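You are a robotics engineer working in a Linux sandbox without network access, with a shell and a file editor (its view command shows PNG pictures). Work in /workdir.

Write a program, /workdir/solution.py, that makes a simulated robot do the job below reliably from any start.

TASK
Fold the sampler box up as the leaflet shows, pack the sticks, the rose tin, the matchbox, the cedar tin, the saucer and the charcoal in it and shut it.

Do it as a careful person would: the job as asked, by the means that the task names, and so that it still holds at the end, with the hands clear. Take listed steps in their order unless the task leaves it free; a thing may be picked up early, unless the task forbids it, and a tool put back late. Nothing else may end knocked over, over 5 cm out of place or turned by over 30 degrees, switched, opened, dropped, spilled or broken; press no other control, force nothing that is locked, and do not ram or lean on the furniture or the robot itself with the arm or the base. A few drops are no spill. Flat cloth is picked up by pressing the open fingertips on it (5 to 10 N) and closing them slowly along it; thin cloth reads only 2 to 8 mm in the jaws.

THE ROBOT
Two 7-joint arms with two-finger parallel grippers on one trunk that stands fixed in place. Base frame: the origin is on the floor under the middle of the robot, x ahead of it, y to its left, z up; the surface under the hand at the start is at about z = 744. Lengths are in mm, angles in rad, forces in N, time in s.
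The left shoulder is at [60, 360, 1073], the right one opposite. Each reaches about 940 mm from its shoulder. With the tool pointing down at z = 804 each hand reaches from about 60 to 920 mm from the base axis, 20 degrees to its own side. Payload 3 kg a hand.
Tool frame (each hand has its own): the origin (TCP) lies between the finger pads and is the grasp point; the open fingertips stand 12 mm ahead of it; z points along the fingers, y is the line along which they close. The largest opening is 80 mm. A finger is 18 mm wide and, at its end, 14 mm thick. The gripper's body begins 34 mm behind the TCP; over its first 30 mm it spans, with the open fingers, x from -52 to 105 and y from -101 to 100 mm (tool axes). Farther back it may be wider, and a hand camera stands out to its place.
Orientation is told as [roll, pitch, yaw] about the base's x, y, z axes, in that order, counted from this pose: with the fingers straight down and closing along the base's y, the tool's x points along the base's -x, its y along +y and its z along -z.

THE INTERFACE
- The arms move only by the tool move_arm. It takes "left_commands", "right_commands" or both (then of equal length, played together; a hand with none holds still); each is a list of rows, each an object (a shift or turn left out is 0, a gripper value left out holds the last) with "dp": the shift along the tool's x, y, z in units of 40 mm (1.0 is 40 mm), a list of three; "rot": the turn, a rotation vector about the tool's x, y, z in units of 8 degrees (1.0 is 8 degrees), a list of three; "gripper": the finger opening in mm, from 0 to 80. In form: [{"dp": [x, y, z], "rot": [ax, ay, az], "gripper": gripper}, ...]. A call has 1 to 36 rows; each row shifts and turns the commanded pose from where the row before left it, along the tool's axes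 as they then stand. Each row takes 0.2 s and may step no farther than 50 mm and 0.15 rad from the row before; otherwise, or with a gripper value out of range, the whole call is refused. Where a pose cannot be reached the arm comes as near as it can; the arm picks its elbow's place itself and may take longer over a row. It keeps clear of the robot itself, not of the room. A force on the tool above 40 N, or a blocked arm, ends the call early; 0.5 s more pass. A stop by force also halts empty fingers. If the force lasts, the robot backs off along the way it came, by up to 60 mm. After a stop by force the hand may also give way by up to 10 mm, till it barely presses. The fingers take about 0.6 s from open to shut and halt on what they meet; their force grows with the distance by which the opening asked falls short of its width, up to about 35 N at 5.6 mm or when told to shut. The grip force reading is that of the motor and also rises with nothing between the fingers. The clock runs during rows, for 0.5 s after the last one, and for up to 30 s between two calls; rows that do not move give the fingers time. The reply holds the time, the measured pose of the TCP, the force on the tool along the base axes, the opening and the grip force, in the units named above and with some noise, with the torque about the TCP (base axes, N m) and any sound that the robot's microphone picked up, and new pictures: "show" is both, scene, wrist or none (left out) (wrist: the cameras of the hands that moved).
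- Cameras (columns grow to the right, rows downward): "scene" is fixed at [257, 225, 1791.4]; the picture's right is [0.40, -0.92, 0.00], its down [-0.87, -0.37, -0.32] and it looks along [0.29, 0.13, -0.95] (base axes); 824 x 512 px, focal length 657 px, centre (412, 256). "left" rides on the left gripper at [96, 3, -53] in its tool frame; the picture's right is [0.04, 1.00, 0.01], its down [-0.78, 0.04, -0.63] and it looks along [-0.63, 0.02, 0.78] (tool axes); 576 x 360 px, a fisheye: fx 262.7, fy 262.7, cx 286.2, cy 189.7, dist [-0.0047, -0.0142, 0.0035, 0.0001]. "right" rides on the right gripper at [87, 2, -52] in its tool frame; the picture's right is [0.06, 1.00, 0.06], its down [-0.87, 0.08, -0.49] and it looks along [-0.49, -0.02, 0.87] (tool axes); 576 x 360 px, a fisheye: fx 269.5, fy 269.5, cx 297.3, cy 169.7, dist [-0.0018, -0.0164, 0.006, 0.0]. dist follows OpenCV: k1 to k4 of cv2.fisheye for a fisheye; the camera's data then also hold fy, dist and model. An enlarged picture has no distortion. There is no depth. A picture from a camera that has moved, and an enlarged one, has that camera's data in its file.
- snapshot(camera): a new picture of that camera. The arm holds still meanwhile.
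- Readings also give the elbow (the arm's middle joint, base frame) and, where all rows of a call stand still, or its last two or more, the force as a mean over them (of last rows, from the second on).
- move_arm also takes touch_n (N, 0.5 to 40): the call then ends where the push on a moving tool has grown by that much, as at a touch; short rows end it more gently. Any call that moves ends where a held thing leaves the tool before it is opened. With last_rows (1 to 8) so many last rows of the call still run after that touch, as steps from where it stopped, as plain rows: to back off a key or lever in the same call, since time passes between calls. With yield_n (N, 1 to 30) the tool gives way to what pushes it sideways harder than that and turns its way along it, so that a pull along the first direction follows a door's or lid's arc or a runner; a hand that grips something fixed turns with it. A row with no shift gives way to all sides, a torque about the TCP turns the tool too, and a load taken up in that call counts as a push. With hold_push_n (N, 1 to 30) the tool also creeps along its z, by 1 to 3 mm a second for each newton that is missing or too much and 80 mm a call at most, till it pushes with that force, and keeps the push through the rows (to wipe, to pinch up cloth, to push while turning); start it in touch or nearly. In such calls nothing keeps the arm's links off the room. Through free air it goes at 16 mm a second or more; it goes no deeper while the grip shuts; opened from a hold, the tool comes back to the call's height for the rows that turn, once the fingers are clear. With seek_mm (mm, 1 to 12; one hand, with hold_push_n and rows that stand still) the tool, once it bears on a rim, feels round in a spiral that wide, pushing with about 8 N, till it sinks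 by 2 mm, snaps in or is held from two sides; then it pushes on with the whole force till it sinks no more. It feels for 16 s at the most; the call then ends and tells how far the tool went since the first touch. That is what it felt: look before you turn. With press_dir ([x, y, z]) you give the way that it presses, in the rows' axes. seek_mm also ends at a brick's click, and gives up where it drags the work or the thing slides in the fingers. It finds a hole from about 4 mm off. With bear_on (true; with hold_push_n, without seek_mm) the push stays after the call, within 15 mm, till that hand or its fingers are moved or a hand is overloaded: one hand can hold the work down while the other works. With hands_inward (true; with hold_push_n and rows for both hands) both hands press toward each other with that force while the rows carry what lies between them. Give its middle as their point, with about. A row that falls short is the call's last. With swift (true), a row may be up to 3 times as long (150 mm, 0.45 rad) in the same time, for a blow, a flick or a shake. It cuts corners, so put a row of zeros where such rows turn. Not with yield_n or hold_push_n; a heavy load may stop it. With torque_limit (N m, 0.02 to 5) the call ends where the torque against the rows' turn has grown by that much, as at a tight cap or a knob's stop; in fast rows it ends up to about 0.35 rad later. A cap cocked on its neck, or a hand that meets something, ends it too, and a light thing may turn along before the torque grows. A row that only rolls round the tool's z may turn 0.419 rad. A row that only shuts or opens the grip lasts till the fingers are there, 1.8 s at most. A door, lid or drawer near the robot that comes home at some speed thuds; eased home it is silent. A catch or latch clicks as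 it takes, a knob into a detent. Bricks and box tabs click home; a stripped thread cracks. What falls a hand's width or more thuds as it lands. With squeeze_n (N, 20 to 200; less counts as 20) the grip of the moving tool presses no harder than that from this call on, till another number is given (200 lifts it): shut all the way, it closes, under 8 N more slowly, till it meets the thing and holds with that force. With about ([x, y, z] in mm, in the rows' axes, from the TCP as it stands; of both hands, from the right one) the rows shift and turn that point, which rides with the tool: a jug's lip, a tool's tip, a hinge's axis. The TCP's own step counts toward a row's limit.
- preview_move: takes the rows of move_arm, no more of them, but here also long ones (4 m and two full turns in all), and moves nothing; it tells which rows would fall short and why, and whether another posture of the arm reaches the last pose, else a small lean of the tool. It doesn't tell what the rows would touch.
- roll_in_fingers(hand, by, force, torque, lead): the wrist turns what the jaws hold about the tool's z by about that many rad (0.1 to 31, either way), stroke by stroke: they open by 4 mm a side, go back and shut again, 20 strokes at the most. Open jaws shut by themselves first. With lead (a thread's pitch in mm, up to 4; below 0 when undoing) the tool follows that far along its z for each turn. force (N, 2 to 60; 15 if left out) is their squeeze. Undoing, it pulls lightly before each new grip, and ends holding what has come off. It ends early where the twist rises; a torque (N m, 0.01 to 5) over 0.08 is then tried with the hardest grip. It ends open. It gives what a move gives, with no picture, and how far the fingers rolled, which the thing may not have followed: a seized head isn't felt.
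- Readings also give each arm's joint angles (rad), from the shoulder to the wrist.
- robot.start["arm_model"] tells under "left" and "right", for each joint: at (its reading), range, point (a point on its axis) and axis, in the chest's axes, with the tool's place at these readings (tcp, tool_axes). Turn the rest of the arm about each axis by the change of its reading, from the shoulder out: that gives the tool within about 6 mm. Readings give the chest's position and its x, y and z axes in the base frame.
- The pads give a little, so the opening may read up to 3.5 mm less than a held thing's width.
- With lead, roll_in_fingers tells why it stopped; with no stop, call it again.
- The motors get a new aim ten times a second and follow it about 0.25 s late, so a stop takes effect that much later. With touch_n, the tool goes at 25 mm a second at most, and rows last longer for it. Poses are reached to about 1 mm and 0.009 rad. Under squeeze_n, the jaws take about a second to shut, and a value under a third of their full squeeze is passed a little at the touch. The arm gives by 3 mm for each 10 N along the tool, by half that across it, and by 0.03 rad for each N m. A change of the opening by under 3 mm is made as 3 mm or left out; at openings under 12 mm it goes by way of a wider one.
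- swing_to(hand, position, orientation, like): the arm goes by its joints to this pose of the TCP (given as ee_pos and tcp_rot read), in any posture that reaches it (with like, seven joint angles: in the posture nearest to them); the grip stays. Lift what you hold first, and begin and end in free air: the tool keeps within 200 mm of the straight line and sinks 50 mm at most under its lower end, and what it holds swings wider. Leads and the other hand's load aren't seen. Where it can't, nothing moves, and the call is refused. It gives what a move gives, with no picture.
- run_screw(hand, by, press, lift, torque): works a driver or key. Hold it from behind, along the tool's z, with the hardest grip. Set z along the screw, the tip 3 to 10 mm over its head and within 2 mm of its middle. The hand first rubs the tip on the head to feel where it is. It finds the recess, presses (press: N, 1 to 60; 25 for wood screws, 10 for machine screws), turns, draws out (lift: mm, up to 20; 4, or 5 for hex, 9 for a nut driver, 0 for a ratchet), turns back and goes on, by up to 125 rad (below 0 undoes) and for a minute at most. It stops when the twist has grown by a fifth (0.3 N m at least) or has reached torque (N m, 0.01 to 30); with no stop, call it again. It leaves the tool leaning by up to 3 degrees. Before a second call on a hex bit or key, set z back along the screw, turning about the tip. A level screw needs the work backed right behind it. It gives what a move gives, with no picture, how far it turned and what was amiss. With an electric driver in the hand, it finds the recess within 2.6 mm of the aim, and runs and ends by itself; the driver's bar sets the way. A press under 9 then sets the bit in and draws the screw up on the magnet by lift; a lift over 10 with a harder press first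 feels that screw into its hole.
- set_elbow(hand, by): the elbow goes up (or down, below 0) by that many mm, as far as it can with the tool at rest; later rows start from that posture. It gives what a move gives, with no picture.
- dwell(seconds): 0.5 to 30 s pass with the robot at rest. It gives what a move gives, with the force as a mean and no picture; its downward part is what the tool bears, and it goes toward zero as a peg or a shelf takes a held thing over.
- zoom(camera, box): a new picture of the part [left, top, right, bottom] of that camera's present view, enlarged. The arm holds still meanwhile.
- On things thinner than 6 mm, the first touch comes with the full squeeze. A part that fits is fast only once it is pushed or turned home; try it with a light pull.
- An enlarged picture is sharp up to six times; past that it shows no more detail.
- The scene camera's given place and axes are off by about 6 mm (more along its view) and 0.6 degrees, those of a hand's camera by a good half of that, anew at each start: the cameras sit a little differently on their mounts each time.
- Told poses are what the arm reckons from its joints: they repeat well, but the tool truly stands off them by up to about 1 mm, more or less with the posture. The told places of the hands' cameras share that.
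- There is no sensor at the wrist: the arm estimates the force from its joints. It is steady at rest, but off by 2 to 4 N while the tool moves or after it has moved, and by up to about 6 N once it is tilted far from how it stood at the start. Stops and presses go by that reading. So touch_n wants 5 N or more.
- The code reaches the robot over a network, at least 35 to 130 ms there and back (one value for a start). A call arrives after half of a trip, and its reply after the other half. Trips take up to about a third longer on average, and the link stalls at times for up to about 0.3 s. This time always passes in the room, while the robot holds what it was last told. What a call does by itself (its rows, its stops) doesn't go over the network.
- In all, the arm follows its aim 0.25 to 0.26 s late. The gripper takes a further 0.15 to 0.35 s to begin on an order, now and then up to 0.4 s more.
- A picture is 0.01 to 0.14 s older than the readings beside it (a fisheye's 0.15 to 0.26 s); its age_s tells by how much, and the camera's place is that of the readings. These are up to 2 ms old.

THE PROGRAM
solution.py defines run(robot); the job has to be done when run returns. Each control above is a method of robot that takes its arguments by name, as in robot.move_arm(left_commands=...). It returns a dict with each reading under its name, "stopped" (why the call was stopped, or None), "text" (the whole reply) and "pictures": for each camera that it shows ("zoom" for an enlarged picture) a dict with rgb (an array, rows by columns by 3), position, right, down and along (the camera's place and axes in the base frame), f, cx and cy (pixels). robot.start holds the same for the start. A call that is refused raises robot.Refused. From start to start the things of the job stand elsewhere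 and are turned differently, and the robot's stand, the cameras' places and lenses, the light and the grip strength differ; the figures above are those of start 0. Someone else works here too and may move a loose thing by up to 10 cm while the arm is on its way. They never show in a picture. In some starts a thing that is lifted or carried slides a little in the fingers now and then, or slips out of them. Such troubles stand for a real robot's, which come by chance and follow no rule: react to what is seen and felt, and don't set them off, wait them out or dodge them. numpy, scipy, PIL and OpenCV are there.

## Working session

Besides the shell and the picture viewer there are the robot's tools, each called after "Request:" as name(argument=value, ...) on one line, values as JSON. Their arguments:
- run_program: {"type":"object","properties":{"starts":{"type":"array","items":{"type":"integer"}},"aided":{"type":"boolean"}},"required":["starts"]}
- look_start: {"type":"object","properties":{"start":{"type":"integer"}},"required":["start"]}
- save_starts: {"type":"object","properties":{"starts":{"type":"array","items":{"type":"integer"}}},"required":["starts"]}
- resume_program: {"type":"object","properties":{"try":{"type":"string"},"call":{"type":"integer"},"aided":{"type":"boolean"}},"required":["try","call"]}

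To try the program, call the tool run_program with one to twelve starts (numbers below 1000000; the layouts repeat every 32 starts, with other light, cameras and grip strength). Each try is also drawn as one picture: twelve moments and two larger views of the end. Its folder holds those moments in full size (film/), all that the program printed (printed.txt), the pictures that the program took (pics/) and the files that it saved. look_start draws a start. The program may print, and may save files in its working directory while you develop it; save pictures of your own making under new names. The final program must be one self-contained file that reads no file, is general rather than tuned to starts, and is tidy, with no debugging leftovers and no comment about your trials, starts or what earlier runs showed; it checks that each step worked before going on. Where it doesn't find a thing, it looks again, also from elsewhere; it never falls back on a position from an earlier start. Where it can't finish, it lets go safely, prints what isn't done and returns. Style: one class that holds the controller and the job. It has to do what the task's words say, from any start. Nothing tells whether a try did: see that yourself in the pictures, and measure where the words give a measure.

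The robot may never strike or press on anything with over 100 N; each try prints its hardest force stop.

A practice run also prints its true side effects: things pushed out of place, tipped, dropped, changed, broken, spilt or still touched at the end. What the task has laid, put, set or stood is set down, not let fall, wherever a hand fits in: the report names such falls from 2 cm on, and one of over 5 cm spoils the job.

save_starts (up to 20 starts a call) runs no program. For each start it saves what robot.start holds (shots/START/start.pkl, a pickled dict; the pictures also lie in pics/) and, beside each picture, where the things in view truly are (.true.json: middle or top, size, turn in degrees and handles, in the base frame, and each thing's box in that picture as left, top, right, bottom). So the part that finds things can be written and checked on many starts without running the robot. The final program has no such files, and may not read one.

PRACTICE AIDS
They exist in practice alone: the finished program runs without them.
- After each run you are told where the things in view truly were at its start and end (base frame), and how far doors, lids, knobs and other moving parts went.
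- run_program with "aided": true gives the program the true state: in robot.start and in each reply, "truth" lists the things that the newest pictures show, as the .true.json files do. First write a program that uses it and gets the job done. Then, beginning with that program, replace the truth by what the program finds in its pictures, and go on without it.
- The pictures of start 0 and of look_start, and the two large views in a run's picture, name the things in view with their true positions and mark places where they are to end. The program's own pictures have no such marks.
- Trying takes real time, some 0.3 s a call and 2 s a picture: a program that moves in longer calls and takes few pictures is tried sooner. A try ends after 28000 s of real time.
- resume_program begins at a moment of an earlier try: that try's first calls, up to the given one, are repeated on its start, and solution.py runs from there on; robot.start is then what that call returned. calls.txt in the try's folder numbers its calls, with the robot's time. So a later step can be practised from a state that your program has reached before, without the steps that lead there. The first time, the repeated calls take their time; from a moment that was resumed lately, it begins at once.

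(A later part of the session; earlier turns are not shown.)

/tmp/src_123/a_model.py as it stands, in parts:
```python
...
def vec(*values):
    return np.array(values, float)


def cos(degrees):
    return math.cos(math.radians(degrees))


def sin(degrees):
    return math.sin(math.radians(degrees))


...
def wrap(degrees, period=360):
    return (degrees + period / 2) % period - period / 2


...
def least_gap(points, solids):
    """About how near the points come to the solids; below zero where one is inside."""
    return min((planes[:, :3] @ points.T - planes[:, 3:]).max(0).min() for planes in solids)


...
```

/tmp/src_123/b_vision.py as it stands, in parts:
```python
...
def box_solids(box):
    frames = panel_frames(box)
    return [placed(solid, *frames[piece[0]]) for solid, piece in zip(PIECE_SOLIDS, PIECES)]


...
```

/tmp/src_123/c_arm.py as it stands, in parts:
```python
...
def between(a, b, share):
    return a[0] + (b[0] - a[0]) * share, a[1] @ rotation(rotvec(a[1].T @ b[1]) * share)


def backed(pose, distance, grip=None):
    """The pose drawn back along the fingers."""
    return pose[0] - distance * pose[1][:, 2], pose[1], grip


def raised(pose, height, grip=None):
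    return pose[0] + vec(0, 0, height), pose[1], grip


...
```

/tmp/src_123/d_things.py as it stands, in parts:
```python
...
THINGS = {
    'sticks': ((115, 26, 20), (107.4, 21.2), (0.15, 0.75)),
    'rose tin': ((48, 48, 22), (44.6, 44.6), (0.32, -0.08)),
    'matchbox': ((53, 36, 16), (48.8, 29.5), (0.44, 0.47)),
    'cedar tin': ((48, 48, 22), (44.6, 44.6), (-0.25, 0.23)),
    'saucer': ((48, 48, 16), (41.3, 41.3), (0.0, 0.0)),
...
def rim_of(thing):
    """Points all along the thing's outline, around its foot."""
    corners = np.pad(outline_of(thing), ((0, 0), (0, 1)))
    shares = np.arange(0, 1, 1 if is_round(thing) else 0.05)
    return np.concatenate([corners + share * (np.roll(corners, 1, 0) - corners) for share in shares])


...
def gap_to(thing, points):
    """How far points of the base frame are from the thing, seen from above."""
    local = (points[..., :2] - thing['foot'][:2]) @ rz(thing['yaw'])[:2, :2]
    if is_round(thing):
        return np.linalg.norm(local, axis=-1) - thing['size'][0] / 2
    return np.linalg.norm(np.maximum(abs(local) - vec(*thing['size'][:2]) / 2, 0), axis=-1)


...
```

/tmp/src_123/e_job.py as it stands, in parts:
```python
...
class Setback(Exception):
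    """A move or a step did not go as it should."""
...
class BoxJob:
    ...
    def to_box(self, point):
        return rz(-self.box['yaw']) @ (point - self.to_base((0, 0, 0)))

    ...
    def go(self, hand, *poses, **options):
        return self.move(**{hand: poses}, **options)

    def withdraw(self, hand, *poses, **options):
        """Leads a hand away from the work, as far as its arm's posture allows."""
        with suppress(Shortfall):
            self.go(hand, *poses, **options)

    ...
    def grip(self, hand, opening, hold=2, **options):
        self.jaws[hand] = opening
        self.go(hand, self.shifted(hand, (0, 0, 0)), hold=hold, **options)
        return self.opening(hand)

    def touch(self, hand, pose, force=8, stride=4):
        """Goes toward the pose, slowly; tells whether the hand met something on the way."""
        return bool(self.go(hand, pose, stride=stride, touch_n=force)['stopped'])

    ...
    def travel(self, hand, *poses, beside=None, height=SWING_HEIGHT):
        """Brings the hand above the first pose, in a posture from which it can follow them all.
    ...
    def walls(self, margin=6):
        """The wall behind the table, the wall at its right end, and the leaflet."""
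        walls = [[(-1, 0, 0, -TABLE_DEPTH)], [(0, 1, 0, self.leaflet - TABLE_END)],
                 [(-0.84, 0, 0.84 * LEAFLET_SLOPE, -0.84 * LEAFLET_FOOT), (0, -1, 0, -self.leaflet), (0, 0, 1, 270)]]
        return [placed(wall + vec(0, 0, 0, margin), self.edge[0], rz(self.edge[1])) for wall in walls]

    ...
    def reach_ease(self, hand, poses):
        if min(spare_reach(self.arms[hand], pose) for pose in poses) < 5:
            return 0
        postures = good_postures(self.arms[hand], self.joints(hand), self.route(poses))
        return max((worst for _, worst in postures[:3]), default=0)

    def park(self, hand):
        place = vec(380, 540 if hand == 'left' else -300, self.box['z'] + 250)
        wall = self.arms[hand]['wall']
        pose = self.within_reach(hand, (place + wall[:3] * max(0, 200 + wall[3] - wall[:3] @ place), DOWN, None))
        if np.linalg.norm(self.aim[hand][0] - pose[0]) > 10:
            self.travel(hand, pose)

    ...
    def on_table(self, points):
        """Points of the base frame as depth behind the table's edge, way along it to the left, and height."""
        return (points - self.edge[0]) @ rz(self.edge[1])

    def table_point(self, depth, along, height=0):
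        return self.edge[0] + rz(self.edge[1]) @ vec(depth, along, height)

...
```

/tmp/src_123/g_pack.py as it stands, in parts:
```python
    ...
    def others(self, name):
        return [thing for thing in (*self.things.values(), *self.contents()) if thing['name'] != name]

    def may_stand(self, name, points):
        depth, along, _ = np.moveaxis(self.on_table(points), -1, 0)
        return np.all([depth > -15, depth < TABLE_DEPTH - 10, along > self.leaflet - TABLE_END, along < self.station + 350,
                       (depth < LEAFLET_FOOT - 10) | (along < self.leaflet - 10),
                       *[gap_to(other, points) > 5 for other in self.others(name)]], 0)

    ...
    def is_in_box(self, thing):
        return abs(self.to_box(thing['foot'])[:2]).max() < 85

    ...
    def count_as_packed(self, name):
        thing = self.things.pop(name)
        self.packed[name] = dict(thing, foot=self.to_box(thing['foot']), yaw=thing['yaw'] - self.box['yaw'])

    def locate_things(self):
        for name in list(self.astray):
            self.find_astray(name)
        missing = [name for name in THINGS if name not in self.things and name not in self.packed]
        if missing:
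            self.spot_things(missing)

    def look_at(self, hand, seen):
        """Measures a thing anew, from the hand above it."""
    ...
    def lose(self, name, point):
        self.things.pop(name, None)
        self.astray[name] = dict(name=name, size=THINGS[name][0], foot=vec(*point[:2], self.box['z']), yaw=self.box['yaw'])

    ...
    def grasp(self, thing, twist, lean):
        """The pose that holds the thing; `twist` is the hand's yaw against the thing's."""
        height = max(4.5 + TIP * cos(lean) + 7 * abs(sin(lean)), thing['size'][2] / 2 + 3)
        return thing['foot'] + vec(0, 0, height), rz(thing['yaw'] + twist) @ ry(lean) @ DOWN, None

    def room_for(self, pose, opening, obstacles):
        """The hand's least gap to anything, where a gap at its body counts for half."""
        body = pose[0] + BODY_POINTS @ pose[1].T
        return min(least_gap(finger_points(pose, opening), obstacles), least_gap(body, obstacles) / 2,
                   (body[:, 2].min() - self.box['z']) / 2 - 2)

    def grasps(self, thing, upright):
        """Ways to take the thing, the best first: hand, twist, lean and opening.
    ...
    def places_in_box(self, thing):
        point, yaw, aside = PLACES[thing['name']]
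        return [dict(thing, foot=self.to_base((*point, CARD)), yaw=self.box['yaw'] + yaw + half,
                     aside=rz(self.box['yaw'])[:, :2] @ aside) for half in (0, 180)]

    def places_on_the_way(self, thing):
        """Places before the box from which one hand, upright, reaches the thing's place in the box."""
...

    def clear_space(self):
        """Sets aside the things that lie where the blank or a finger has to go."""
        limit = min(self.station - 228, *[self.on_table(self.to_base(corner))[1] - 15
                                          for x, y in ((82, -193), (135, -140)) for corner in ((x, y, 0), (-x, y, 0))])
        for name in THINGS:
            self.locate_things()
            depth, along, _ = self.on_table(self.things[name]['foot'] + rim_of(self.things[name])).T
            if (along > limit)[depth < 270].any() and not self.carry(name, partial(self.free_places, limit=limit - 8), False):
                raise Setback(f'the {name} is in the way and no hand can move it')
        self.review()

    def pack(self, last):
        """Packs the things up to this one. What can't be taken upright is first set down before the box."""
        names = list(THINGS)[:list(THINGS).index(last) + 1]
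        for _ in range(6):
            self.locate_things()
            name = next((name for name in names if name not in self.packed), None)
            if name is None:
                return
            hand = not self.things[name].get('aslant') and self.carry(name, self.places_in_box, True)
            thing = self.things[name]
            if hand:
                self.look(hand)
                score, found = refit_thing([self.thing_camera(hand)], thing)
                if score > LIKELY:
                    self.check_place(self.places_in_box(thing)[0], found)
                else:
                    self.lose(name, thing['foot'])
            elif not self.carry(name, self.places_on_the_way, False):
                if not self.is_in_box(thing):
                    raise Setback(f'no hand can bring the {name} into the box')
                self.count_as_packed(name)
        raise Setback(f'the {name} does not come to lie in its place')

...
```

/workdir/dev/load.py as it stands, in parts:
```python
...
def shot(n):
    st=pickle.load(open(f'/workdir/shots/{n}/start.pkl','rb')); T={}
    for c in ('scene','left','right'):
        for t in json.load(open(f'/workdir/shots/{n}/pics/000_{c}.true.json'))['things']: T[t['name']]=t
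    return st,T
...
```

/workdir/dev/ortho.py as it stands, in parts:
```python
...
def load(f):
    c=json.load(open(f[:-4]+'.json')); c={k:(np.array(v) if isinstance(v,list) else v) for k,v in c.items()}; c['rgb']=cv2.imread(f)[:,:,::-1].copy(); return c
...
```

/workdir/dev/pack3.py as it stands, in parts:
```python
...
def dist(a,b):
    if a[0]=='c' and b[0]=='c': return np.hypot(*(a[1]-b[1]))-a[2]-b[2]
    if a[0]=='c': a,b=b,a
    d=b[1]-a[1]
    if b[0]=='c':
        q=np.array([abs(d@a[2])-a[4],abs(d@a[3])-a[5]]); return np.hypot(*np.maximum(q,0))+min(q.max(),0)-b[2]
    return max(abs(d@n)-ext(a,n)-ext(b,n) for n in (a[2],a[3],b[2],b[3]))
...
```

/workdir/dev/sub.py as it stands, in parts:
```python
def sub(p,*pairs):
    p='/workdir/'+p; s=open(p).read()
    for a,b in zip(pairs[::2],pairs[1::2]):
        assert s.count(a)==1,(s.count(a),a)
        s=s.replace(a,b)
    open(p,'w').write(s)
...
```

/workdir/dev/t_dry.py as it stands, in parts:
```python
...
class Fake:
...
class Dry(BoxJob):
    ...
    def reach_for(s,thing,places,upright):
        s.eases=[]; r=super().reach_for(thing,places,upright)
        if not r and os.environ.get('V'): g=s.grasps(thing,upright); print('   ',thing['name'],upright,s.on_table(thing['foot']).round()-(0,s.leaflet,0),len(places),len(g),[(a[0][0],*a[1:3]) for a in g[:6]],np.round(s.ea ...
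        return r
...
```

```bash
cd /workdir; cat dev/t_dry.py; cat dev/build; sed -n 1,62p src/d_things.py; cat src/h_main.py; grep -n -A22 "def drag" src/f_fold.py
```

```text
# kinematic dry run of the job on all layouts
from load import *
import traceback,os
os.makedirs('/tmp/dry',exist_ok=True)
ED=pickle.load(open('/workdir/dev/edges.pkl','rb'))
class Fake:
    class Refused(Exception): pass
    def __init__(s,st):
        s.start=st; s.A={h:arm_of(st,h) for h in HANDS}; s.q={h:s.A[h]['at'][None].copy() for h in HANDS}; s.w={h:80 for h in HANDS}
        s.cmd={h:tuple(x[0] for x in forward(s.A[h],s.q[h])[:2]) for h in HANDS}; s.worst={}; s.tag=''; s.t=0
    def note(s,k,v):
        if v<s.worst.get((s.tag,k),1e9): s.worst[s.tag,k]=v
    def check(s):
        B={h:balls(s.A[h],s.q[h]) for h in HANDS}; s.note('clear',clearance(B['left'],B['right'])[0]-40)
        for h in HANDS:
            q=s.q[h][0]; s.note('lim'+h[0],(np.minimum(q-s.A[h]['range'][:,0],s.A[h]['range'][:,1]-q).min()-.1)*100)
            _,_,pt,J=forward(s.A[h],s.q[h]); s.note('self'+h[0],clearance(B[h],(pt[:,1:2]+vec(60,-60)[:,None]*J[:,None,3:,1],vec(66,66)))[0]-28); s.note('wall',off_wall(s.A[h],B[h])[0]*30+10); p,R=s.cmd[h]; C=np.array([(x,y,z) for x,y,z in ((30,100,-34),(-30,100,-34),(30,-100,-34),(-30,-100,-34),(-52,0,-36),(112,0,-48),(0,100,-100),(0,-100,-100))])@R.T+p
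            X=(C-s.e[0])@rz(s.e[1])[:,0]; Y=(C-s.e[0])@rz(s.e[1])[:,1]; Z=C[:,2]-s.e[0][2]
            s.note('leaf'+h[0],np.where((Y>s.leaf-4)&(Z<270),(316+.65*Z-X)*.84-5,99).min()); s.note('plat'+h[0],np.hypot(np.maximum(C[:,0]-165,0),np.maximum(C[:,2]-740,0)).min()-10)
    def reply(s,stopped=None):
        r=dict(stopped=stopped,text='')
        for h in HANDS:
            p,R=(x[0] for x in forward(s.A[h],s.q[h])[:2])
            r.update({h+'_ee_pos':p,h+'_tcp_rot':Rotation.from_matrix(R@DOWN).as_euler('xyz'),h+'_wrist_force':(0,0,0),h+'_grip_width':s.w[h],h+'_joint angles':s.q[h][0]})
        return r
    def move_arm(s,**k):
        rows={h:k[h+'_commands'] for h in HANDS if h+'_commands' in k}; s.t+=.6
        for rr in zip(*rows.values()):
            s.t+=.2
            for h,r in zip(rows,rr):
                p,R=s.cmd[h]; s.cmd[h]=(p+R@vec(*r['dp'])*40,R@rotation(np.radians(vec(*r['rot'])*8))); s.w[h]=r['gripper']
                q,m=solve(s.A[h],s.q[h],s.cmd[h],3); s.note('jump'+h[0],(.6-abs(q-s.q[h]).max())*100); s.q[h]=q
            s.check()
        return s.reply()
    def swing_to(s,hand,position,orientation,like):
        Q=s.q[hand]+np.linspace(0,1,21)[:,None]*(like-s.q[hand]); P,R=forward(s.A[hand],Q)[:2]; pts=(P[:,None]+np.vstack([BODY_POINTS,[(0,54,12),(0,-54,12)]])@R.transpose(0,2,1)).reshape(-1,3)
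        if hasattr(s,'W'): s.note('SWING'+hand[0],least_gap(pts,s.W)-10); s.note('SINK'+hand[0],pts[:,2].min()-s.e[0][2]-75)
        s.q[hand]=np.array([like]); s.cmd[hand]=(vec(*position),Rotation.from_euler('xyz',orientation).as_matrix()@DOWN); s.check(); s.t+=2; return s.reply()
    def set_elbow(s,hand,by):
        s.note('elbow',s.worst.get((s.tag,'elbow'),0)-1); A=s.A[hand]; z=lambda q:forward(A,q)[2][0,3,2]; z0=z(s.q[hand])
        for _ in range(60):
            q=s.q[hand]; n=np.linalg.svd(forward(A,q)[3][0])[2][-1]*.03; q2=max([solve(A,q+k*n,s.cmd[hand],2)[0] for k in (1,-1)],key=z)
            if z(q2)<z(q)+.01 or z(q)>z0+by: break
            s.q[hand]=q2
        return s.reply()
    def dwell(s,seconds): return s.reply()
_gp=good_postures; _cf=comfort; LAST={}
def comfort(arm,joints,other):
    _,_,pt,J=forward(arm,joints); e=pt[:,3]-arm['point'][0]
    LAST['t'].append(np.array([np.minimum(joints-arm['range'][:,0],arm['range'][:,1]-joints).min(1),np.linalg.svd(J,compute_uv=False)[:,-1],clearance(balls(arm,joints),other) if other else 99+0*e[:,0],off_wall(arm,balls(arm,joints))*30+20,e[:,2],LAST['m'][:len(e)]*-1 if len(LAST['m'])==len(e) else 0*e[:,0]])); LAST['q']=joints
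    c=_cf(arm,joints,other); LAST['c'].append(c+100*LAST['t'][-1][5]); return c
_so=solve
def solve(*a): r=_so(*a); LAST['m']=r[1]; return r
def good_postures(arm,now,poses,*a):
    LAST.update(t=[],c=[]); r=_gp(arm,now,poses,*a)
    if not r and a and os.environ.get('V'):
        if not LAST['t']: print('   no IK, spare',[round(spare_reach(arm,p)) for p in poses])
        else: c=np.array(LAST['c']); k=c.min(0).argmax(); print('   lim,sv,clear,wall,ez,miss',np.array(LAST['t'])[:,:,k].min(0).round(3).tolist(),'at',c[:,k].argmin(),'of',len(c),LAST['q'][k],[round(spare_reach(arm,p)) for p in poses])
    return r
fit_thing=lambda c,t,**k:(1,t)
import load; load.fit_thing=fit_thing; load.comfort=comfort; load.solve=solve; load.good_postures=good_postures
class Dry(BoxJob):
    def spot_things(s,names):
        s.park('left'); mid=(s.leaflet-TABLE_END+s.station-150)/2; [s.look_down(s.table_point(d,mid+a,290),y) for d,a,y in ((260, 0, 0), (130, 30, 90), (300, 0, 150), (130, 200, 90))[:int(os.environ.get('NV',1))]]; s.things.update({k:s.kept[k] for k in names})
    def look_at(s,h,seen): s.notes.append(h[0].upper()*(h=='left')+seen['name'][:2]); return seen
    def slide_in_hand(s,*a): return np.zeros(3)
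    def thing_camera(s,*a): return None
    def view(s,*a): return None
    def cameras(s,v): return v
    def tilted_point(s,*a,**k): return 135.5,50,25
    def close_on(s,h,name,*a,**k): s.grip(h,0); s.holds[h]=name,0,0
    def touch(s,h,pose,force=8,stride=4): s.go(h,pose,stride=stride); s.clicks+=2*(force>25); return stride<2
    def reach_for(s,thing,places,upright):
        s.eases=[]; r=super().reach_for(thing,places,upright)
        if not r and os.environ.get('V'): g=s.grasps(thing,upright); print('   ',thing['name'],upright,s.on_table(thing['foot']).round()-(0,s.leaflet,0),len(places),len(g),[(a[0][0],*a[1:3]) for a in g[:6]],np.round(s.eases[:12],2).tolist())
        return r
    eases=[]
    def ease(s,*a): s.eases.append(super().ease(*a)); return s.eases[-1]
    def require(s,*a): pass
    def best_place(s,t):
        b=super().best_place(t); d=s.on_table(vec(b['x'],b['y'],0))[0]; k=b['yaw']-s.edge[1]; n='%.0f'%d+'>'*int(s.on_table(vec(b['x'],b['y'],0))[1]<s.station-5)+('/%.0f'%k if abs(k)>1 else '')
        s.notes.append('.' if n==getattr(s,'ln',0) else n); s.ln=n; return b
    def look(s,*h,expect=None,**k): s.box.update(expect or {}); return 1
def dry(n):
    st,T=shot(n); f=Fake(st); j=Dry(f); j.box=truebox(T); j.edge=f.e=(ED[n][0]+7*rz(ED[n][1])[:,0],ED[n][1]); o=[]; j.notes=[]
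    j.things={k:dict(name=k,size=THINGS[k][0],yaw=T[k]['yaw'],foot=vec(*T[k]['centre'][:2],j.box['z'])) for k in THINGS}; j.edge[0][2]=j.box['z']
    j.leaflet=f.leaf=find_leaflet([mkview(st['pictures'][c],c,j.box) for c in HANDS],j.edge); j.arms['right']['wall'],=j.walls()[1]; f.A=j.arms; f.W=j.walls(0); j.station=j.on_table(j.to_base((0,0,0)))[1]; j.shift_station(50,WORK_SPACE+FREED)
    for h,y,sg in (('left',200,-1),('right',-130,1)): j.travel(h,j.within_reach(h,j.pose((0,y,100),rz(sg*90))))
    go=False
    for f.tag,step in list(j.steps().items())[1:]:
        if j.things: j.kept=dict(j.things)
        if os.environ.get('FROM') and not go:
            if f.tag!=os.environ['FROM']: continue
            go=True; a,b=pickle.load(open('/tmp/dry/%d %s'%(n,f.tag),'rb')); j.__dict__.update(a); f.__dict__.update(b); j.notes=[]; f.worst={}
        pickle.dump(({k:v for k,v in j.__dict__.items() if k!='robot'},{k:v for k,v in f.__dict__.items() if k!='start'}),open('/tmp/dry/%d %s'%(n,f.tag),'wb'))
        if f.tag==os.environ.get('TO'): break
        if f.tag.startswith(os.environ.get('SKIP','#')): continue
        try: step()
        except Setback as e: o.append('FAIL %s %s %s'%(f.tag,e,[x.lineno for x in traceback.extract_tb(e.__traceback__)[1:3]])); break
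    return '%d %.0fs '%(n,f.t)+' '.join([','.join(j.notes).replace(',.','.')]+o+['%s:%s%.0f'%(a[-9:],b,v) for (a,b),v in f.worst.items() if v<0])
if __name__=='__main__':
    from multiprocessing import Pool
    for l in Pool(2).imap(dry,[int(a) for a in sys.argv[1:]] or range(32)): print(l,flush=True)
#!/bin/bash
# build [final] | build [TRY CALL [NEXTSTEP]] ; env STOP=step, X=extra.py
cd /workdir
if [ "$1" = final ]; then cat src/*.py > solution.py; else cat src/*.py dev/hook.py $X > solution.py
[ -n "$MF" ] && echo "MAXFAIL=$MF" >> solution.py
[ -n "$STOP" ] && echo "STOP='$STOP'" >> solution.py
[ -n "$2" ] && python3 -c "
import pickle
s=pickle.loads(pickle.load(open('runs/$1/states.pkl','rb'))[$2])
if '$3': s['next']='$3'
print('STATE=',repr(pickle.dumps(s)))" >> solution.py; fi
python3 -m py_compile solution.py
# ---------------------------------------------------------------------------------------------
# The things to pack
# ---------------------------------------------------------------------------------------------

# name: (length, width and height; length and width of the frame or rim on top; tint against the card's white)
THINGS = {
    'sticks': ((115, 26, 20), (107.4, 21.2), (0.15, 0.75)),
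    'rose tin': ((48, 48, 22), (44.6, 44.6), (0.32, -0.08)),
    'matchbox': ((53, 36, 16), (48.8, 29.5), (0.44, 0.47)),
    'cedar tin': ((48, 48, 22), (44.6, 44.6), (-0.25, 0.23)),
    'saucer': ((48, 48, 16), (41.3, 41.3), (0.0, 0.0)),
    'charcoal': ((52, 34, 20), (47.9, 27.9), (-0.23, -0.37)),
}
# name: (X and Y in the box; yaw; how far beside that place it is lowered, clear of its neighbours).
# The places leave room for the fingers, and for the wings and the flap that come down later.
PLACES = {
    'sticks': ((-10, 63), 0, (2, -7)),
    'rose tin': ((-25, -45), 72, (0, 0)),
    'matchbox': ((-3, 19), 90, (0, -3)),
    'cedar tin': ((47.5, 25), 158, (1, -13)),
    'saucer': ((-47.5, 3), 163, (-6, 0)),
    'charcoal': ((36, -34), 132, (0, 0)),
}
SURE, LIKELY = 0.70, 0.55               # scores of a match


def is_round(thing):
    return thing['size'][0] == thing['size'][1]


def squared(thing, twist):
    """The hand's yaw against the thing's, once the closing jaws have turned the thing square to them."""
    if is_round(thing):
        return twist
    return twist - wrap(twist - 90 * (abs(wrap(twist, 180)) > bearing(thing['size'][1::-1])), 180)


def outline_of(thing, margin=0):
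    """The thing's corners around its own middle, counterclockwise, in the base frame's axes."""
    half = vec(*thing['size'][:2]) / 2 + margin
    corners = [(cos(a), sin(a)) for a in range(0, 360, 10)] if is_round(thing) else [(1, 1), (-1, 1), (-1, -1), (1, -1)]
    return corners * half @ rz(thing['yaw'])[:2, :2].T


def rim_of(thing):
    """Points all along the thing's outline, around its foot."""
    corners = np.pad(outline_of(thing), ((0, 0), (0, 1)))
    shares = np.arange(0, 1, 1 if is_round(thing) else 0.05)
    return np.concatenate([corners + share * (np.roll(corners, 1, 0) - corners) for share in shares])


def thing_solid(thing, margin=0):
    return placed(prism(outline_of(thing, margin), 0, thing['size'][2] + margin), thing['foot'], np.eye(3))


def gap_to(thing, points):
    """How far points of the base frame are from the thing, seen from above."""
    local = (points[..., :2] - thing['foot'][:2]) @ rz(thing['yaw'])[:2, :2]
    if is_round(thing):
        return np.linalg.norm(local, axis=-1) - thing['size'][0] / 2
    return np.linalg.norm(np.maximum(abs(local) - vec(*thing['size'][:2]) / 2, 0), axis=-1)


    # ----- The whole job ----------------------------------------------------------------------

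    def let_go(self):
        """Sets down what the hands hold and lifts them clear."""
        self.reading = self.robot.dwell(seconds=1)
        for hand in sorted(HANDS, key=lambda hand: (bool(self.holds[hand]), self.force(hand)[2])):
            if self.holds[hand]:
                _, height, width = self.holds[hand]
                if self.aim[hand][0][2] > height + 1 and self.opening(hand) > max(1.2, width - 8):
                    self.touch(hand, raised(self.aim[hand], height - self.aim[hand][0][2]), 7, 2)
                self.release(hand, 6 if self.carries(hand) else 40)
            if self.box and self.aim[hand][0][2] < self.box['z'] + 200:
                self.withdraw(hand, backed(self.aim[hand], 45), stride=8)

    def attempt(self, name, step, tries=5):
        """Does a step; after a setback it lets go, looks at the box afresh and tries again."""
        for count in range(tries):
            try:
                if count:
                    self.let_go()
                if count and self.leaflet is not None:
                    self.review()
                step()
                return True
            except (Setback, self.robot.Refused) as setback:
                self.report(name, setback)
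        return False

    def report(self, name, setback):
        print(f'{name}: {setback}')

    def steps(self):
        return {
            'find the blank': self.survey,
            'clear space': self.clear_space,
            'raise the near side': self.raise_near_side,
            'raise the far side': self.raise_far_side,
            'fold the front ears': self.fold_front_ears,
            'fold the front wall': self.fold_front_wall,
            'fold the back ears': self.fold_back_ears,
            'raise the back wall': self.raise_back_wall,
            'lay the lid flat': self.lay_lid_flat,
            'fold the far wing': partial(self.stand_up, 'far wing', True),
            'fold the near wing': partial(self.stand_up, 'near wing', True),
            'fold the flap': partial(self.stand_up, 'flap', False),
            'set the box ready': self.set_for_packing,
            **{f'pack the {name}': partial(self.pack, name) for name in THINGS},
            'shut the lid': self.shut_lid,
        }

    def work(self):
        steps = self.steps()
        for name in list(steps):
            if not self.attempt(name, steps[name]):
                print('Not done: ' + ', '.join(steps) + '.')
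                with suppress(Setback, self.robot.Refused):
                    self.let_go()
                return
            del steps[name]


def run(robot):
    BoxJob(robot).work()
```

```bash
cd /workdir; cat dev/hook.py; cat > dev/t_moved.py <<'EOF'
# things moved by up to 10 cm: is there a plan?
from t_dry import *
def setup(n,name):
    st,T=shot(n); f=Fake(st); j=Dry(f); A,B=pickle.load(open('/tmp/dry/%d pack the %s'%(n,name),'rb')); j.__dict__.update(A); f.__dict__.update(B); j.notes=[]; f.worst={}; j.locate_things(); return j,f
def moved(seed):
    rng=np.random.default_rng(seed); n=int(rng.integers(32)); name=list(THINGS)[rng.integers(6)]; j,f=setup(n,name); t=j.things[name]
    while True:
        a=rng.uniform(0,360); u=dict(t,foot=t['foot']+rng.uniform(45,100)*vec(cos(a),sin(a),0),yaw=t['yaw']+rng.uniform(-20,20)); rim=u['foot']+rim_of(u)
        if j.may_stand(name,rim).all() and j.on_table(rim)[:,0].min()>5 and min(abs(j.to_box(p)[:2]).max() for p in rim)>100: break
    j.things[name]=u; return n,name,j,f
def one(seed):
    n,name,j,f=moved(seed); t=j.things[name]; t0=time.time()
    r=j.reach_for(t,j.places_in_box(t),True) or j.reach_for(t,j.places_on_the_way(t),False)
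    return None if r else '%d: %d %s %s yaw %.0f box %s grasps %d %.0fs'%(seed,n,name,(j.on_table(t['foot'])-(0,j.leaflet,0)).round()[:2],wrap(t['yaw']-j.edge[1],180),j.to_box(t['foot']).round()[:2],len(j.grasps(t,False)),time.time()-t0)
if __name__=='__main__':
    from multiprocessing import Pool
    for l in Pool(2).imap(one,range(int(sys.argv[1]),int(sys.argv[2]))):
        if l: print(l,flush=True)
    print('done')
EOF
cd dev; OMP_NUM_THREADS=1 timeout 560 python3 t_moved.py 0 240
```

```text
# ---- dev only ----
import pickle, time, traceback, sys
np.set_printoptions(suppress=True, precision=1, linewidth=200)
STATE=None; STOP=None; MAXFAIL=3
TN={'near side':'left side','far side':'right side','near front ear':'left front ear','far front ear':'right front ear','near back ear':'left back ear','far back ear':'right back ear','near wing':'left lid wing','far wing':'right lid wing','flap':'lid flap'}
SH={n:''.join(w[0] for w in n.split()).upper() if ' ' in n else n for n in HINGES}; SH['far wing']='FWg'; SH['near wing']='NWg'
f1=lambda v:'['+' '.join('%.1f'%x for x in v)+']'
f0=lambda v:'['+' '.join('%.0f'%x for x in v)+']'
class Counted:
    def __init__(s,robot,n): s._r=robot; s.n=n; s.start=robot.start; s.Refused=robot.Refused; s.truth={}; s.seen=set(); s.take(robot.start); s.log=open('log.txt','w')
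    def p(s,*a): print(*a,file=s.log,flush=True)
    def take(s,r):
        for t in r.get('truth') or []: s.truth[t['name']]=t; s.seen.add(t['name'])
    def __getattr__(s,k):
        f=getattr(s._r,k)
        def g(**kw):
            s.n+=1
            pre=s.__dict__.get('last',s.start)
            try: r=f(**kw)
            except s.Refused as e: s.p('  ! refused',k,str(e)[:200]); raise
            s.take(r)
            if 'left_joint angles' in r: s.last=r
            if k=='move_arm' and 'arms' in s.__dict__ and not r['stopped']:
                for h in HANDS:
                    rows=kw.get(h+'_commands')
                    if not rows: continue
                    arm=s.arms[h]; q=vec(*pre[h+'_joint angles'])[None]; p,R=[a[0] for a in forward(arm,q)[:2]]
                    for row in rows:
                        p=p+R@vec(*row['dp'])*40; R=R@rotation(np.radians(8*vec(*row['rot'])))
                        if any(row['dp']) or any(row['rot']): q=solve(arm,q,(p,R),2)[0]
                    if abs(q[0]-r[h+'_joint angles']).max()>0.12: s.p('  ! DRIFT #%d'%s.n,h[0],pre[h+'_joint angles'],'pred',q[0].round(2).tolist(),'got',r[h+'_joint angles'])
            if k in ('move_arm','swing_to'):
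                extra=[l for l in r['text'].split('\n') if not l.startswith(('time','left_','right_','chest','left joints','right joints','stops so far','stopped in'))]
                if extra: s.p('  ! #%d'%s.n,str(extra)[:260])
            return r
        return g
class Dev(BoxJob):
    def p(s,*a): s.robot.p(*a)
    def where(s):
        f=sys._getframe(2)
        while f.f_code.co_name in ('go','grip','move','travel','touch','release','close_on'): f=f.f_back
        return '%s:%d'%(f.f_code.co_name[:14],f.f_lineno-f.f_code.co_firstlineno)
    def hand(s,h):
        p,R=s.measured(h); return '%s%s F%s w%.1f'%(h[0],f0(s.to_box(p+R[:,2]*12)),f0(rz(-s.box['yaw'])@s.force(h)),s.opening(h))
    def move(s,left=(),right=(),**k):
        try: return super().move(left,right,**k)
        finally: s.p('    m #%d'%s.robot.n,s.where(),*[s.hand(h) for h,w in zip(HANDS,(left,right)) if w or np.linalg.norm(s.force(h))>7],'c%.0f'%clearance(*[balls(s.arms[h],s.joints(h)[None]) for h in HANDS])[0])
    def travel(s,h,*a,**k):
        super().travel(h,*a,**k); s.p('    m #%d travel'%s.robot.n,s.hand(h),f1(s.reading[h+'_joint angles']),f0(s.reading[h+'_elbow']))
    def view(s,name,picture=None):
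        v=super().view(name,picture); s.robot.views=getattr(s.robot,'__dict__').get('views',[])+[v]; return v
    def note(s,tag,extra=''):
        T=s.robot.truth; seen=s.robot.seen; o=[]
        if 'sampler box' in seen:
            t=T['sampler box']; o.append('err%s y%.1f'%(f1(s.to_box(vec(*t['centre']))-(0,0,1.5)),t['yaw']-s.box['yaw'])+(' TILT%d'%t['tilt'] if t['tilt'] else ''))
        for n in HINGES:
            k='sampler box '+TN.get(n,n); t=T[k]['now'] if k in seen else None
            shown=s.robot.__dict__.setdefault('shown',{}); old=shown.get(n,(0,0)); cur=(s.box[n],old[1] if t is None else t)
            if max(abs(cur[0]-old[0]),abs(cur[1]-old[1]))>2.5: shown[n]=cur; o.append('%s=%.0f'%(SH[n],s.box[n])+('' if t is not None and abs(t-s.box[n])<1.6 else '?' if t is None else '(%.0f)'%t))
        s.p('  L #%d'%s.robot.n,tag,extra,*o)
        V=s.robot.__dict__.get('views',[]); ims=[]
        for v in V:
            cam=corrected(v,s.errors[v['name']]); im=v['rgb'].copy(); ids,px,nr,kind=expected_edges(cam,s.box,v['blockers']); off=seek_edges(v,px,nr,kind,np.full(len(px),4.))
            for p,o_ in zip(px,off): cv2.circle(im,tuple(np.int32(p*16).tolist()),14,(0,255,0) if abs(o_)<3 else (0,80,255),-1,shift=4)
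            cv2.putText(im,'%d %s'%(s.robot.n,tag),(4,14),0,.5,(255,255,0),1); ims.append(cv2.resize(im,(576,360)))
        if ims: cv2.imwrite('fit%03d.jpg'%s.robot.n,np.hstack(ims[-4:])[:,:,::-1])
        if V: pickle.dump(dict(views=[{k:x for k,x in v.items() if k not in ('materials','brightness')} for v in V],box=s.box,before=getattr(s,'before',None),errors=s.errors,edge=s.edge,truth={k:T[k] for k in seen}),open('look%03d.pkl'%s.robot.n,'wb'))
        s.robot.views=[]; s.robot.seen=set()
    def look(s,*hands,**k):
        s.robot.seen=set(); s.robot.views=[]; b=dict(s.box); s.before=(b,k); r=super().look(*hands,**k)
        s.note(s.where(),'%.2f mv%s'%(r,f0([*(rz(-b['yaw'])@vec(s.box['x']-b['x'],s.box['y']-b['y'],0))[:2],s.box['yaw']-b['yaw']]))); return r
    def terr(s,t):
        T=s.robot.truth.get(t['name'])
        if not T or t['name'] not in s.robot.seen: return t['name'][:3]+'?'
        return t['name'][:3]+f1(rz(-s.box['yaw'])@(vec(*T['centre'])-t['foot']-(0,0,t['size'][2]/2)))+('' if is_round(t) else 'y%.0f'%wrap(T['yaw']-t['yaw'],180))+(' TILT%d'%T['tilt'] if T['tilt'] else '')
    def keep(s,kind,**k):
        V=s.robot.__dict__.get('views',[])
        if V: pickle.dump(dict(view={a:x for a,x in s.cameras(V[-1:])[0].items() if a not in ('materials','brightness')},box=s.box,truth={a:s.robot.truth[a] for a in s.robot.seen},**k),open('%s%03d.pkl'%(kind,s.robot.n),'wb'))
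        s.robot.views=[]; s.robot.seen=set()
    def spot_things(s,names):
        try: super().spot_things(names)
        finally: s.p('  S #%d'%s.robot.n,*[s.terr(s.things[n]) for n in names if n in s.things]); s.keep('spot')
    def look_at(s,h,seen):
        s.robot.seen=set(); t=seen
        try: t=super().look_at(h,seen); return t
        finally: s.p('  A #%d'%s.robot.n,h[0],s.terr(t),'mv%.0f'%np.linalg.norm(t['foot']-seen['foot'])); s.keep('at',seen=seen,thing=t)
    def close_on(s,h,*a,**k):
        super().close_on(h,*a,**k); s.took=s.measured(h)
    def slide_in_hand(s,h,taken):
        s.robot.seen=set(); o=super().slide_in_hand(h,taken); t=taken[1]; p,R=s.measured(h); Q=R@s.took[1].T
        held=dict(t,foot=p+Q@(t['foot']-s.took[0]),yaw=t['yaw']+np.degrees(rotvec(Q)[2]))
        s.p('  H #%d'%s.robot.n,f1(rz(-s.box['yaw'])@o),s.terr(dict(held,foot=held['foot']+o)),'w%.1f'%s.opening(h)); s.keep('held',thing=held,pose=s.measured(h)); return o
    def report(s,name,e):
        print(name,e); s.p('!! SETBACK',str(e)[:150],[(f.name,f.lineno) for f in traceback.extract_tb(e.__traceback__)[1:] if f.lineno<Counted.take.__code__.co_firstlineno][:4])
        if s.box: s.peek('setback',*HANDS,'scene')
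        s.fails=getattr(s,'fails',0)+1
        if s.fails>MAXFAIL: raise RuntimeError('dev stop')
    def pack(s,n):
        super().pack(n); C={t['name']:t for t in s.contents()}; s.p('  P #%d'%s.robot.n,f1(s.packed[n]['foot'][:2]-PLACES[n][0]),*[s.terr(C[k]) for k in (s.packed if len(s.packed)==6 else [n])]); s.keep('packed',things=C)
    def find_astray(s,n):
        s.robot.seen=set(); s.robot.views=[]; d=s.astray[n]; t0=time.time()
        try: super().find_astray(n)
        finally:
            t=s.things.get(n); s.p('  F #%d'%s.robot.n,n,'%.0fs'%(time.time()-t0),*([s.terr(t),f0(s.to_box(t['foot'])),f0(t['size']),t.get('aslant')] if t else ['not found']))
            pickle.dump(dict(views=[{a:x for a,x in c.items() if a not in ('materials','brightness')} for c in s.cameras(s.robot.views)],job={a:b for a,b in s.__dict__.items() if a not in ('robot','reading')},dropped=d,truth={a:s.robot.truth[a] for a in s.robot.seen}),open('astray%03d.pkl'%s.robot.n,'wb')); s.robot.views=[]
    def survey(s):
        super().survey(); s.note('survey','edge %.0f skew %.1f leaf %.0f'%(s.from_edge(),s.box['yaw']-s.edge[1],s.leaflet)+('(%s)'%f0(s.on_table(vec(*s.robot.truth['box leaflet']['centre']))[:2]-(0,210)) if 'box leaflet' in s.robot.truth else ''))
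def run(robot):
    st=pickle.loads(STATE) if STATE else None
    robot=Counted(robot,st['n'] if st else 0); states={}
    if st: job=Dev.__new__(Dev); job.__dict__.update(st['job']); job.robot=robot; job.reading=robot.start; job.arms['right']['wall'],=job.walls()[1]
    else: job=Dev(robot)
    t0=time.time(); robot.arms=job.arms; job.__dict__.setdefault('clicks',0); job.__dict__.setdefault('leeway',0); job.__dict__.setdefault('astray',{})
    if isinstance(job.packed,list): L=job.packed; job.packed={}; [job.check_place(job.things[n],job.things[n]) for n in L]
    job.__dict__.setdefault('loose',[n for n in HINGES if n not in LOCKED])
    try:
        for k,(name,step) in enumerate(job.steps().items()):
            key=name.replace(' the ',' ').replace(' ','_')
            if st and key!=st['next'] and not states: continue
            if k and (states or not st): job.reading=robot.dwell(seconds=0.5)
            states[robot.n]=pickle.dumps(dict(n=robot.n,next=key,job={a:b for a,b in job.__dict__.items() if a not in ('robot','reading')}))
            robot.p('==',key,'MARK',robot.n,'%.0fs'%(time.time()-t0))
            if key==STOP: break
            if not job.attempt(name,step): raise RuntimeError('gave up')
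        else:
            job.reading=robot.dwell(seconds=0.5); robot.p('== END MARK',robot.n,'%.0fs'%(time.time()-t0))
            states[robot.n]=pickle.dumps(dict(n=robot.n,next=None,job={a:b for a,b in job.__dict__.items() if a not in ('robot','reading')}))
    except Exception as e:
        robot.p('!! FAIL',repr(e),[(f.name,f.lineno) for f in traceback.extract_tb(e.__traceback__)[1:]])
        for h in HANDS: robot.p('  ! q',h,job.reading[h+'_joint angles'])
        robot.views=[]; robot.seen=set(); [job.view(n) for n in (*HANDS,'scene')]; job.note('fail')
    finally: pickle.dump(states,open('states.pkl','wb'))
def peek(s,tag,*cams):
    s.robot.seen=set(); s.robot.views=[]; [s.view(c) for c in cams or HANDS]; s.note(tag)
Dev.peek=peek
35: 3 matchbox [438. -66.] yaw 54 box [ 238. -226.] grasps 0 1s
38: 7 matchbox [ 382. -134.] yaw 63 box [ 262. -276.] grasps 0 0s
60: 5 rose tin [ 438. -101.] yaw -53 box [ 343. -261.] grasps 0 0s
118: 12 charcoal [420. -66.] yaw -55 box [ 325. -226.] grasps 2 1s
214: 0 sticks [159. -63.] yaw 10 box [  39. -125.] grasps 0 1s
done
```

```bash
cd /workdir; grep -n "hold_push_n\|bear_on" src/*.py; grep -n -A26 "def press" src/e_job.py src/f_fold.py | cut -d- -f3- | head -70; grep -n -A6 "^def least_gap" src/a_model.py; grep -n -A12 "def park" src/e_job.py; grep -n -A3 "def on_table" src/e_job.py; grep "^==" runs/120_start461/log.txt | tail -9; grep -n "" runs/123_start493/calls.txt | sed -n 335,372p | cut -d: -f2 | tr '\n' ';'
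```

```text
src/f_fold.py:374:        def presser(share, along=195):
            wall, lid = share * self.box['back wall'], share * (self.box['back wall'] + self.box['lid'])
            point = (0, 86.5 + 49 * cos(wall) + along * cos(lid), 3 + 49 * sin(wall) + along * sin(lid))
            return self.pose(point, rz(-90), (9, 0, TIP), 60)

        def stroke():
            return [presser(share) for share in np.linspace(1.15, 0.04, 10)]

        if not self.holds['right']:
            self.shift_tray(lambda: [('left', stroke())])
        arc = stroke()
        self.travel('left', *arc, presser(0, 10), height=250)
        self.go('left', *arc, stride=15)
        self.go('left', presser(0), stride=1.5, hold=1)
        self.go('left', *arc[:2:-1], hold=1)
        self.look(*HANDS, expect={'back wall': 15, 'lid': -3})
        self.go('left', self.pose((0, 160, 120), rx(-10) @ rz(-90)), self.pose((0, 145, 25), rx(-10) @ rz(-90)), stride=25)
        self.go('left', self.pose((0, 147, 0), rx(-10) @ rz(-90)), stride=1.5, hold=2)
        self.go('left', self.pose((0, 240, 130), rz(-90)), hold=1)
        self.look('left', expect={'back wall': 4, 'lid': 3})
        self.require('back wall', -15, 15)

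    def stand_up(self, name, right_over):
        """Hooks a wing or the flap up with one finger while the other holds the lid down.

        Creased right over, it springs back to upright; else it is left leaning outward.
        """
106:def least_gap(points, solids):
107-    """About how near the points come to the solids; below zero where one is inside."""
108-    return min((planes[:, :3] @ points.T - planes[:, 3:]).max(0).min() for planes in solids)
109-
110-
111-def cast(origin, rays, solids):
112-    """For each ray, the first solid that it meets (-1 for none), the face through which, and how far away."""
258:    def park(self, hand):
259-        place = vec(380, 540 if hand == 'left' else -300, self.box['z'] + 250)
260-        wall = self.arms[hand]['wall']
261-        pose = self.within_reach(hand, (place + wall[:3] * max(0, 200 + wall[3] - wall[:3] @ place), DOWN, None))
262-        if np.linalg.norm(self.aim[hand][0] - pose[0]) > 10:
263-            self.travel(hand, pose)
264-
265-    def within_reach(self, hand, pose):
266-        """A pose in free air, brought nearer to the shoulder or farther from it as need be."""
267-        away = (pose[0] - self.arms[hand]['point'][0]) * (1, 1, 0)
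268-        poses = [(pose[0] + shift * away / np.linalg.norm(away), *pose[1:]) for shift in sorted(range(-500, 300, 5), key=abs)]
269-        return next((pose for pose in poses if 30 < spare_reach(self.arms[hand], pose) < 395), pose)
270-
337:    def on_table(self, points):
338-        """Points of the base frame as depth behind the table's edge, way along it to the left, and height."""
339-        return (points - self.edge[0]) @ rz(self.edge[1])
340-
== find_blank MARK 0 0s
== clear_space MARK 27 32s
== raise_near_side MARK 43 58s
== raise_far_side MARK 80 110s
335 508.7 s move_arm;336 512.4 s swing_to;337 513.6 s move_arm;338 513.7 s snapshot;339 515.3 s move_arm;340 517.3 s move_arm;341 519.9 s move_arm;342 520.0 s snapshot;343 521.6 s move_arm;344 521.6 s snapshot;345 525.1 s move_arm;346 525.1 s snapshot;347 526.5 s move_arm;348 528.5 s move_arm;349 529.5 s move_arm;350 531.2 s move_arm;351 532.7 s move_arm;352 533.8 s move_arm;353 535.0 s move_arm;354 535.1 s snapshot;355 535.2 s snapshot;356 536.9 s move_arm;357 538.2 s swing_to;358 539.6 s move_arm;359 540.7 s move_arm;360 540.8 s snapshot;361 542.4 s move_arm;362 544.1 s move_arm;363 547.1 s move_arm;364 548.7 s move_arm;365 550.3 s dwell;366 552.0 s move_arm;367 553.0 s move_arm;368 555.5 s swing_to;369 556.7 s move_arm;370 558.1 s move_arm;371 560.4 s swing_to;372 561.7 s move_arm;
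```

```bash
cd /workdir; grep -n "self.touch(" src/f_fold.py; grep -B12 -A12 -m1 "self.touch(" src/f_fold.py; ls -d runs/*/states.pkl | awk -F'start|/' '{n=$3; if (n%32==13||n%32==3||n%32==7||n%32==5||n%32==12||n%32==0) print $0}' | tail -12
```

```text
250:        if self.touch('right', lifter(-200, 6), 10) and self.measured('right')[0][2] > lifter(-200, 12)[0][2]:
313:            self.touch('right', astride(-14), force - 2, stride)
315:            self.touch('right', astride(-18), force if self.clicks < 2 else 22, stride)

        def turning():
            return [turner(yaw, 15) for yaw in range(90, 166, 15)] + [turner(180, 0)]

        def stroke():
            return [lifter(-200, 70), lifter(-200, 6), lifter(-60, 72), roller(-46, -58, 65, 24), roller(-7, -54, 35, 0),
                    *turning(), self.wall_fork(20, 24)]

        self.shift_blank(stroke)
        self.travel('right', *stroke())
        self.move([self.far_hold(83, pitch=-4.5)], [lifter(-200, 70)])
        self.go('right', lifter(-200, 35), stride=15)
        if self.touch('right', lifter(-200, 6), 10) and self.measured('right')[0][2] > lifter(-200, 12)[0][2]:
            self.things.clear()
            raise Setback('something lies before the blank')
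        self.go('right', lifter(-200, 6), lifter(-185, 6), stride=4)
        self.move([self.far_hold(83, rise=-2)], [lifter(-180, 12)], stride=4)
        self.go('right', *[lifter(*point) for point in ((-176, 25), (-168, 40), (-157, 50), (-135, 64), (-110, 76), (-90, 84))],
                stride=10)
        self.go('left', self.far_hold(rise=-2), hold=1)
        self.look(*HANDS, expect={'front wall': 77, 'wall top': 29, 'inner wall': 7, 'near front ear': 84, 'far front ear': 89})
        self.require('front wall', 55)
        self.go('right', lifter(-75, 82), lifter(-60, 72), stride=10)
        self.jaws['right'] = 80
        self.go('right', roller(-46, -58, 70, 0), roller(-46, -58, 68, 12), roller(-46, -58, 65, 24), stride=10)
runs/111_start387/states.pkl
runs/112_start387/states.pkl
runs/113_start387/states.pkl
runs/114_start416/states.pkl
runs/114_start419/states.pkl
runs/115_start419/states.pkl
runs/116_start419/states.pkl
runs/117_start419/states.pkl
runs/118_start419/states.pkl
runs/120_start461/states.pkl
runs/121_start461/states.pkl
runs/122_start448/states.pkl
```

```bash
cd /workdir; diff -rq src /tmp/src_123; dev/py <<'EOF'
from sub import *
sub('src/g_pack.py','''    def clear_space(self):
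''','''    def open_places(self, thing):
        """Places to which the thing can slide in a straight line and where a hand can take it, the most open first."""
        card, rim, found = box_solids(self.box), thing['foot'] + rim_of(thing) + vec(0, 0, 1), []
        for angle, length in product(range(0, 360, 15), (30, 60, 90)):
            way = vec(cos(angle), sin(angle), 0)
            swept, foot = np.vstack([rim + way * gone for gone in range(10, length + 1, 10)]), thing['foot'] + way * length
            if self.may_stand(thing['name'], swept).all() and self.on_table(swept)[:, 0].min() > 10 and least_gap(swept, card) > 8:
                room = min([least_gap(foot[None] + vec(0, 0, 40), self.walls() + card)]
                           + [3 * gap_to(other, foot) for other in self.others(thing['name'])])
                found.append((room - length / 4, dict(thing, foot=foot)))
        return (place for _, place in sorted(found, key=lambda entry: -entry[0])[:12] if self.grasps(place, False))

    def draw_out(self, thing):
        """Slides a thing that no hand can take into the open, with the shut fingers pressed on its top."""
        name, height, obstacles = thing['name'], thing['size'][2], self.obstacles(thing['name'])
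        self.park('left')
        for lean, place, twist in product((0, -15, 15, -30, 30), islice(self.open_places(thing), 3), range(0, 360, 15)):
            start, goal = [raised(self.grasp(where, twist, lean), height) for where in (thing, place)]
            path = [backed(start, 75), start, between(start, goal, 0.5), goal, backed(goal, 75)]
            if min(self.room_for(pose, 0, obstacles) for pose in path) > 2 and self.reach_ease('right', path) > 0.15:
                break
        else:
            raise Setback(f'no hand can bring the {name} into the box')
        self.travel('right', *path)
        self.go('right', backed(start, 75, 60), hold=1)
        if math.dist(self.look_at('right', thing)['foot'], thing['foot']) > 6:
            return
        self.lose(name, place['foot'])
        self.grip('right', 1)
        self.go('right', raised(start, 4), stride=15)
        if not self.touch('right', raised(start, -height - 3), 6, 1.2):
            raise Setback(f'the fingers missed the top of the {name}')
        self.go('right', (self.aim['right'][0] + goal[0] - start[0], start[1], None), stride=4, hold_push_n=8)
        self.withdraw('right', backed(self.aim['right'], 75), stride=15)

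    def clear_space(self):
''','''                if not self.is_in_box(thing):
                    raise Setback(f'no hand can bring the {name} into the box')
                self.count_as_packed(name)
''','''                if self.is_in_box(thing):
                    self.count_as_packed(name)
                else:
                    self.draw_out(self.things[name])
''')
EOF
cat > dev/t_draw.py <<'EOF'
from t_moved import *
def two(seed):
    if seed<0:
        n,name=13,'matchbox'; j,f=setup(n,name); j.things[name]=dict(j.things[name],foot=vec(819,-199,j.box['z']),yaw=67)
        if seed==-2: n,name=13,'sticks'; j,f=setup(n,name); j.things[name]=dict(j.things[name],foot=j.table_point(200,j.leaflet-410+60,0),yaw=j.edge[1])
    else: n,name,j,f=moved(seed)
    t=j.things[name]; t0=time.time(); pre=len(j.grasps(t,False))
    try: j.draw_out(t)
    except Setback as e: return '%d %s'%(seed,e)
    u=dict(t,foot=j.astray.pop(name)['foot']); j.things[name]=u; dt=time.time()-t0; ax=j.aim['right'][1]
    r=j.reach_for(u,j.places_in_box(u),True) or j.reach_for(u,j.places_on_the_way(u),False)
    return '%d %s g%d %s -> %s lean %.0f then %s %.0fs %s'%(seed,name,pre,*[(j.on_table(x['foot'])-(0,j.leaflet,0)).round()[:2] for x in (t,u)],np.degrees(np.arccos(min(1,-ax[2,2]))),r and r[:3],dt,['%s%.0f'%(b,v) for (a,b),v in f.worst.items() if v<0])
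if __name__=='__main__':
    from multiprocessing import Pool
    for l in Pool(2).imap(two,[int(a) for a in sys.argv[1:]]): print(l,flush=True)
EOF
cd dev; OMP_NUM_THREADS=1 timeout 500 python3 t_draw.py -1 -2 35 38 60 118 214
```

```text
-1 no hand can bring the matchbox into the box
-2 sticks g0 [ 200. -350.] -> [ 229. -265.] lean 15 then ('right', 0, 0) 2s []
35 no hand can bring the matchbox into the box
38 no hand can bring the matchbox into the box
60 no hand can bring the rose tin into the box
118 charcoal g2 [420. -66.] -> [ 371. -142.] lean 30 then ('right', 0, 0) 3s []
214 sticks g0 [159. -63.] -> [ 154. -123.] lean 15 then ('right', 10, -10) 2s []
```

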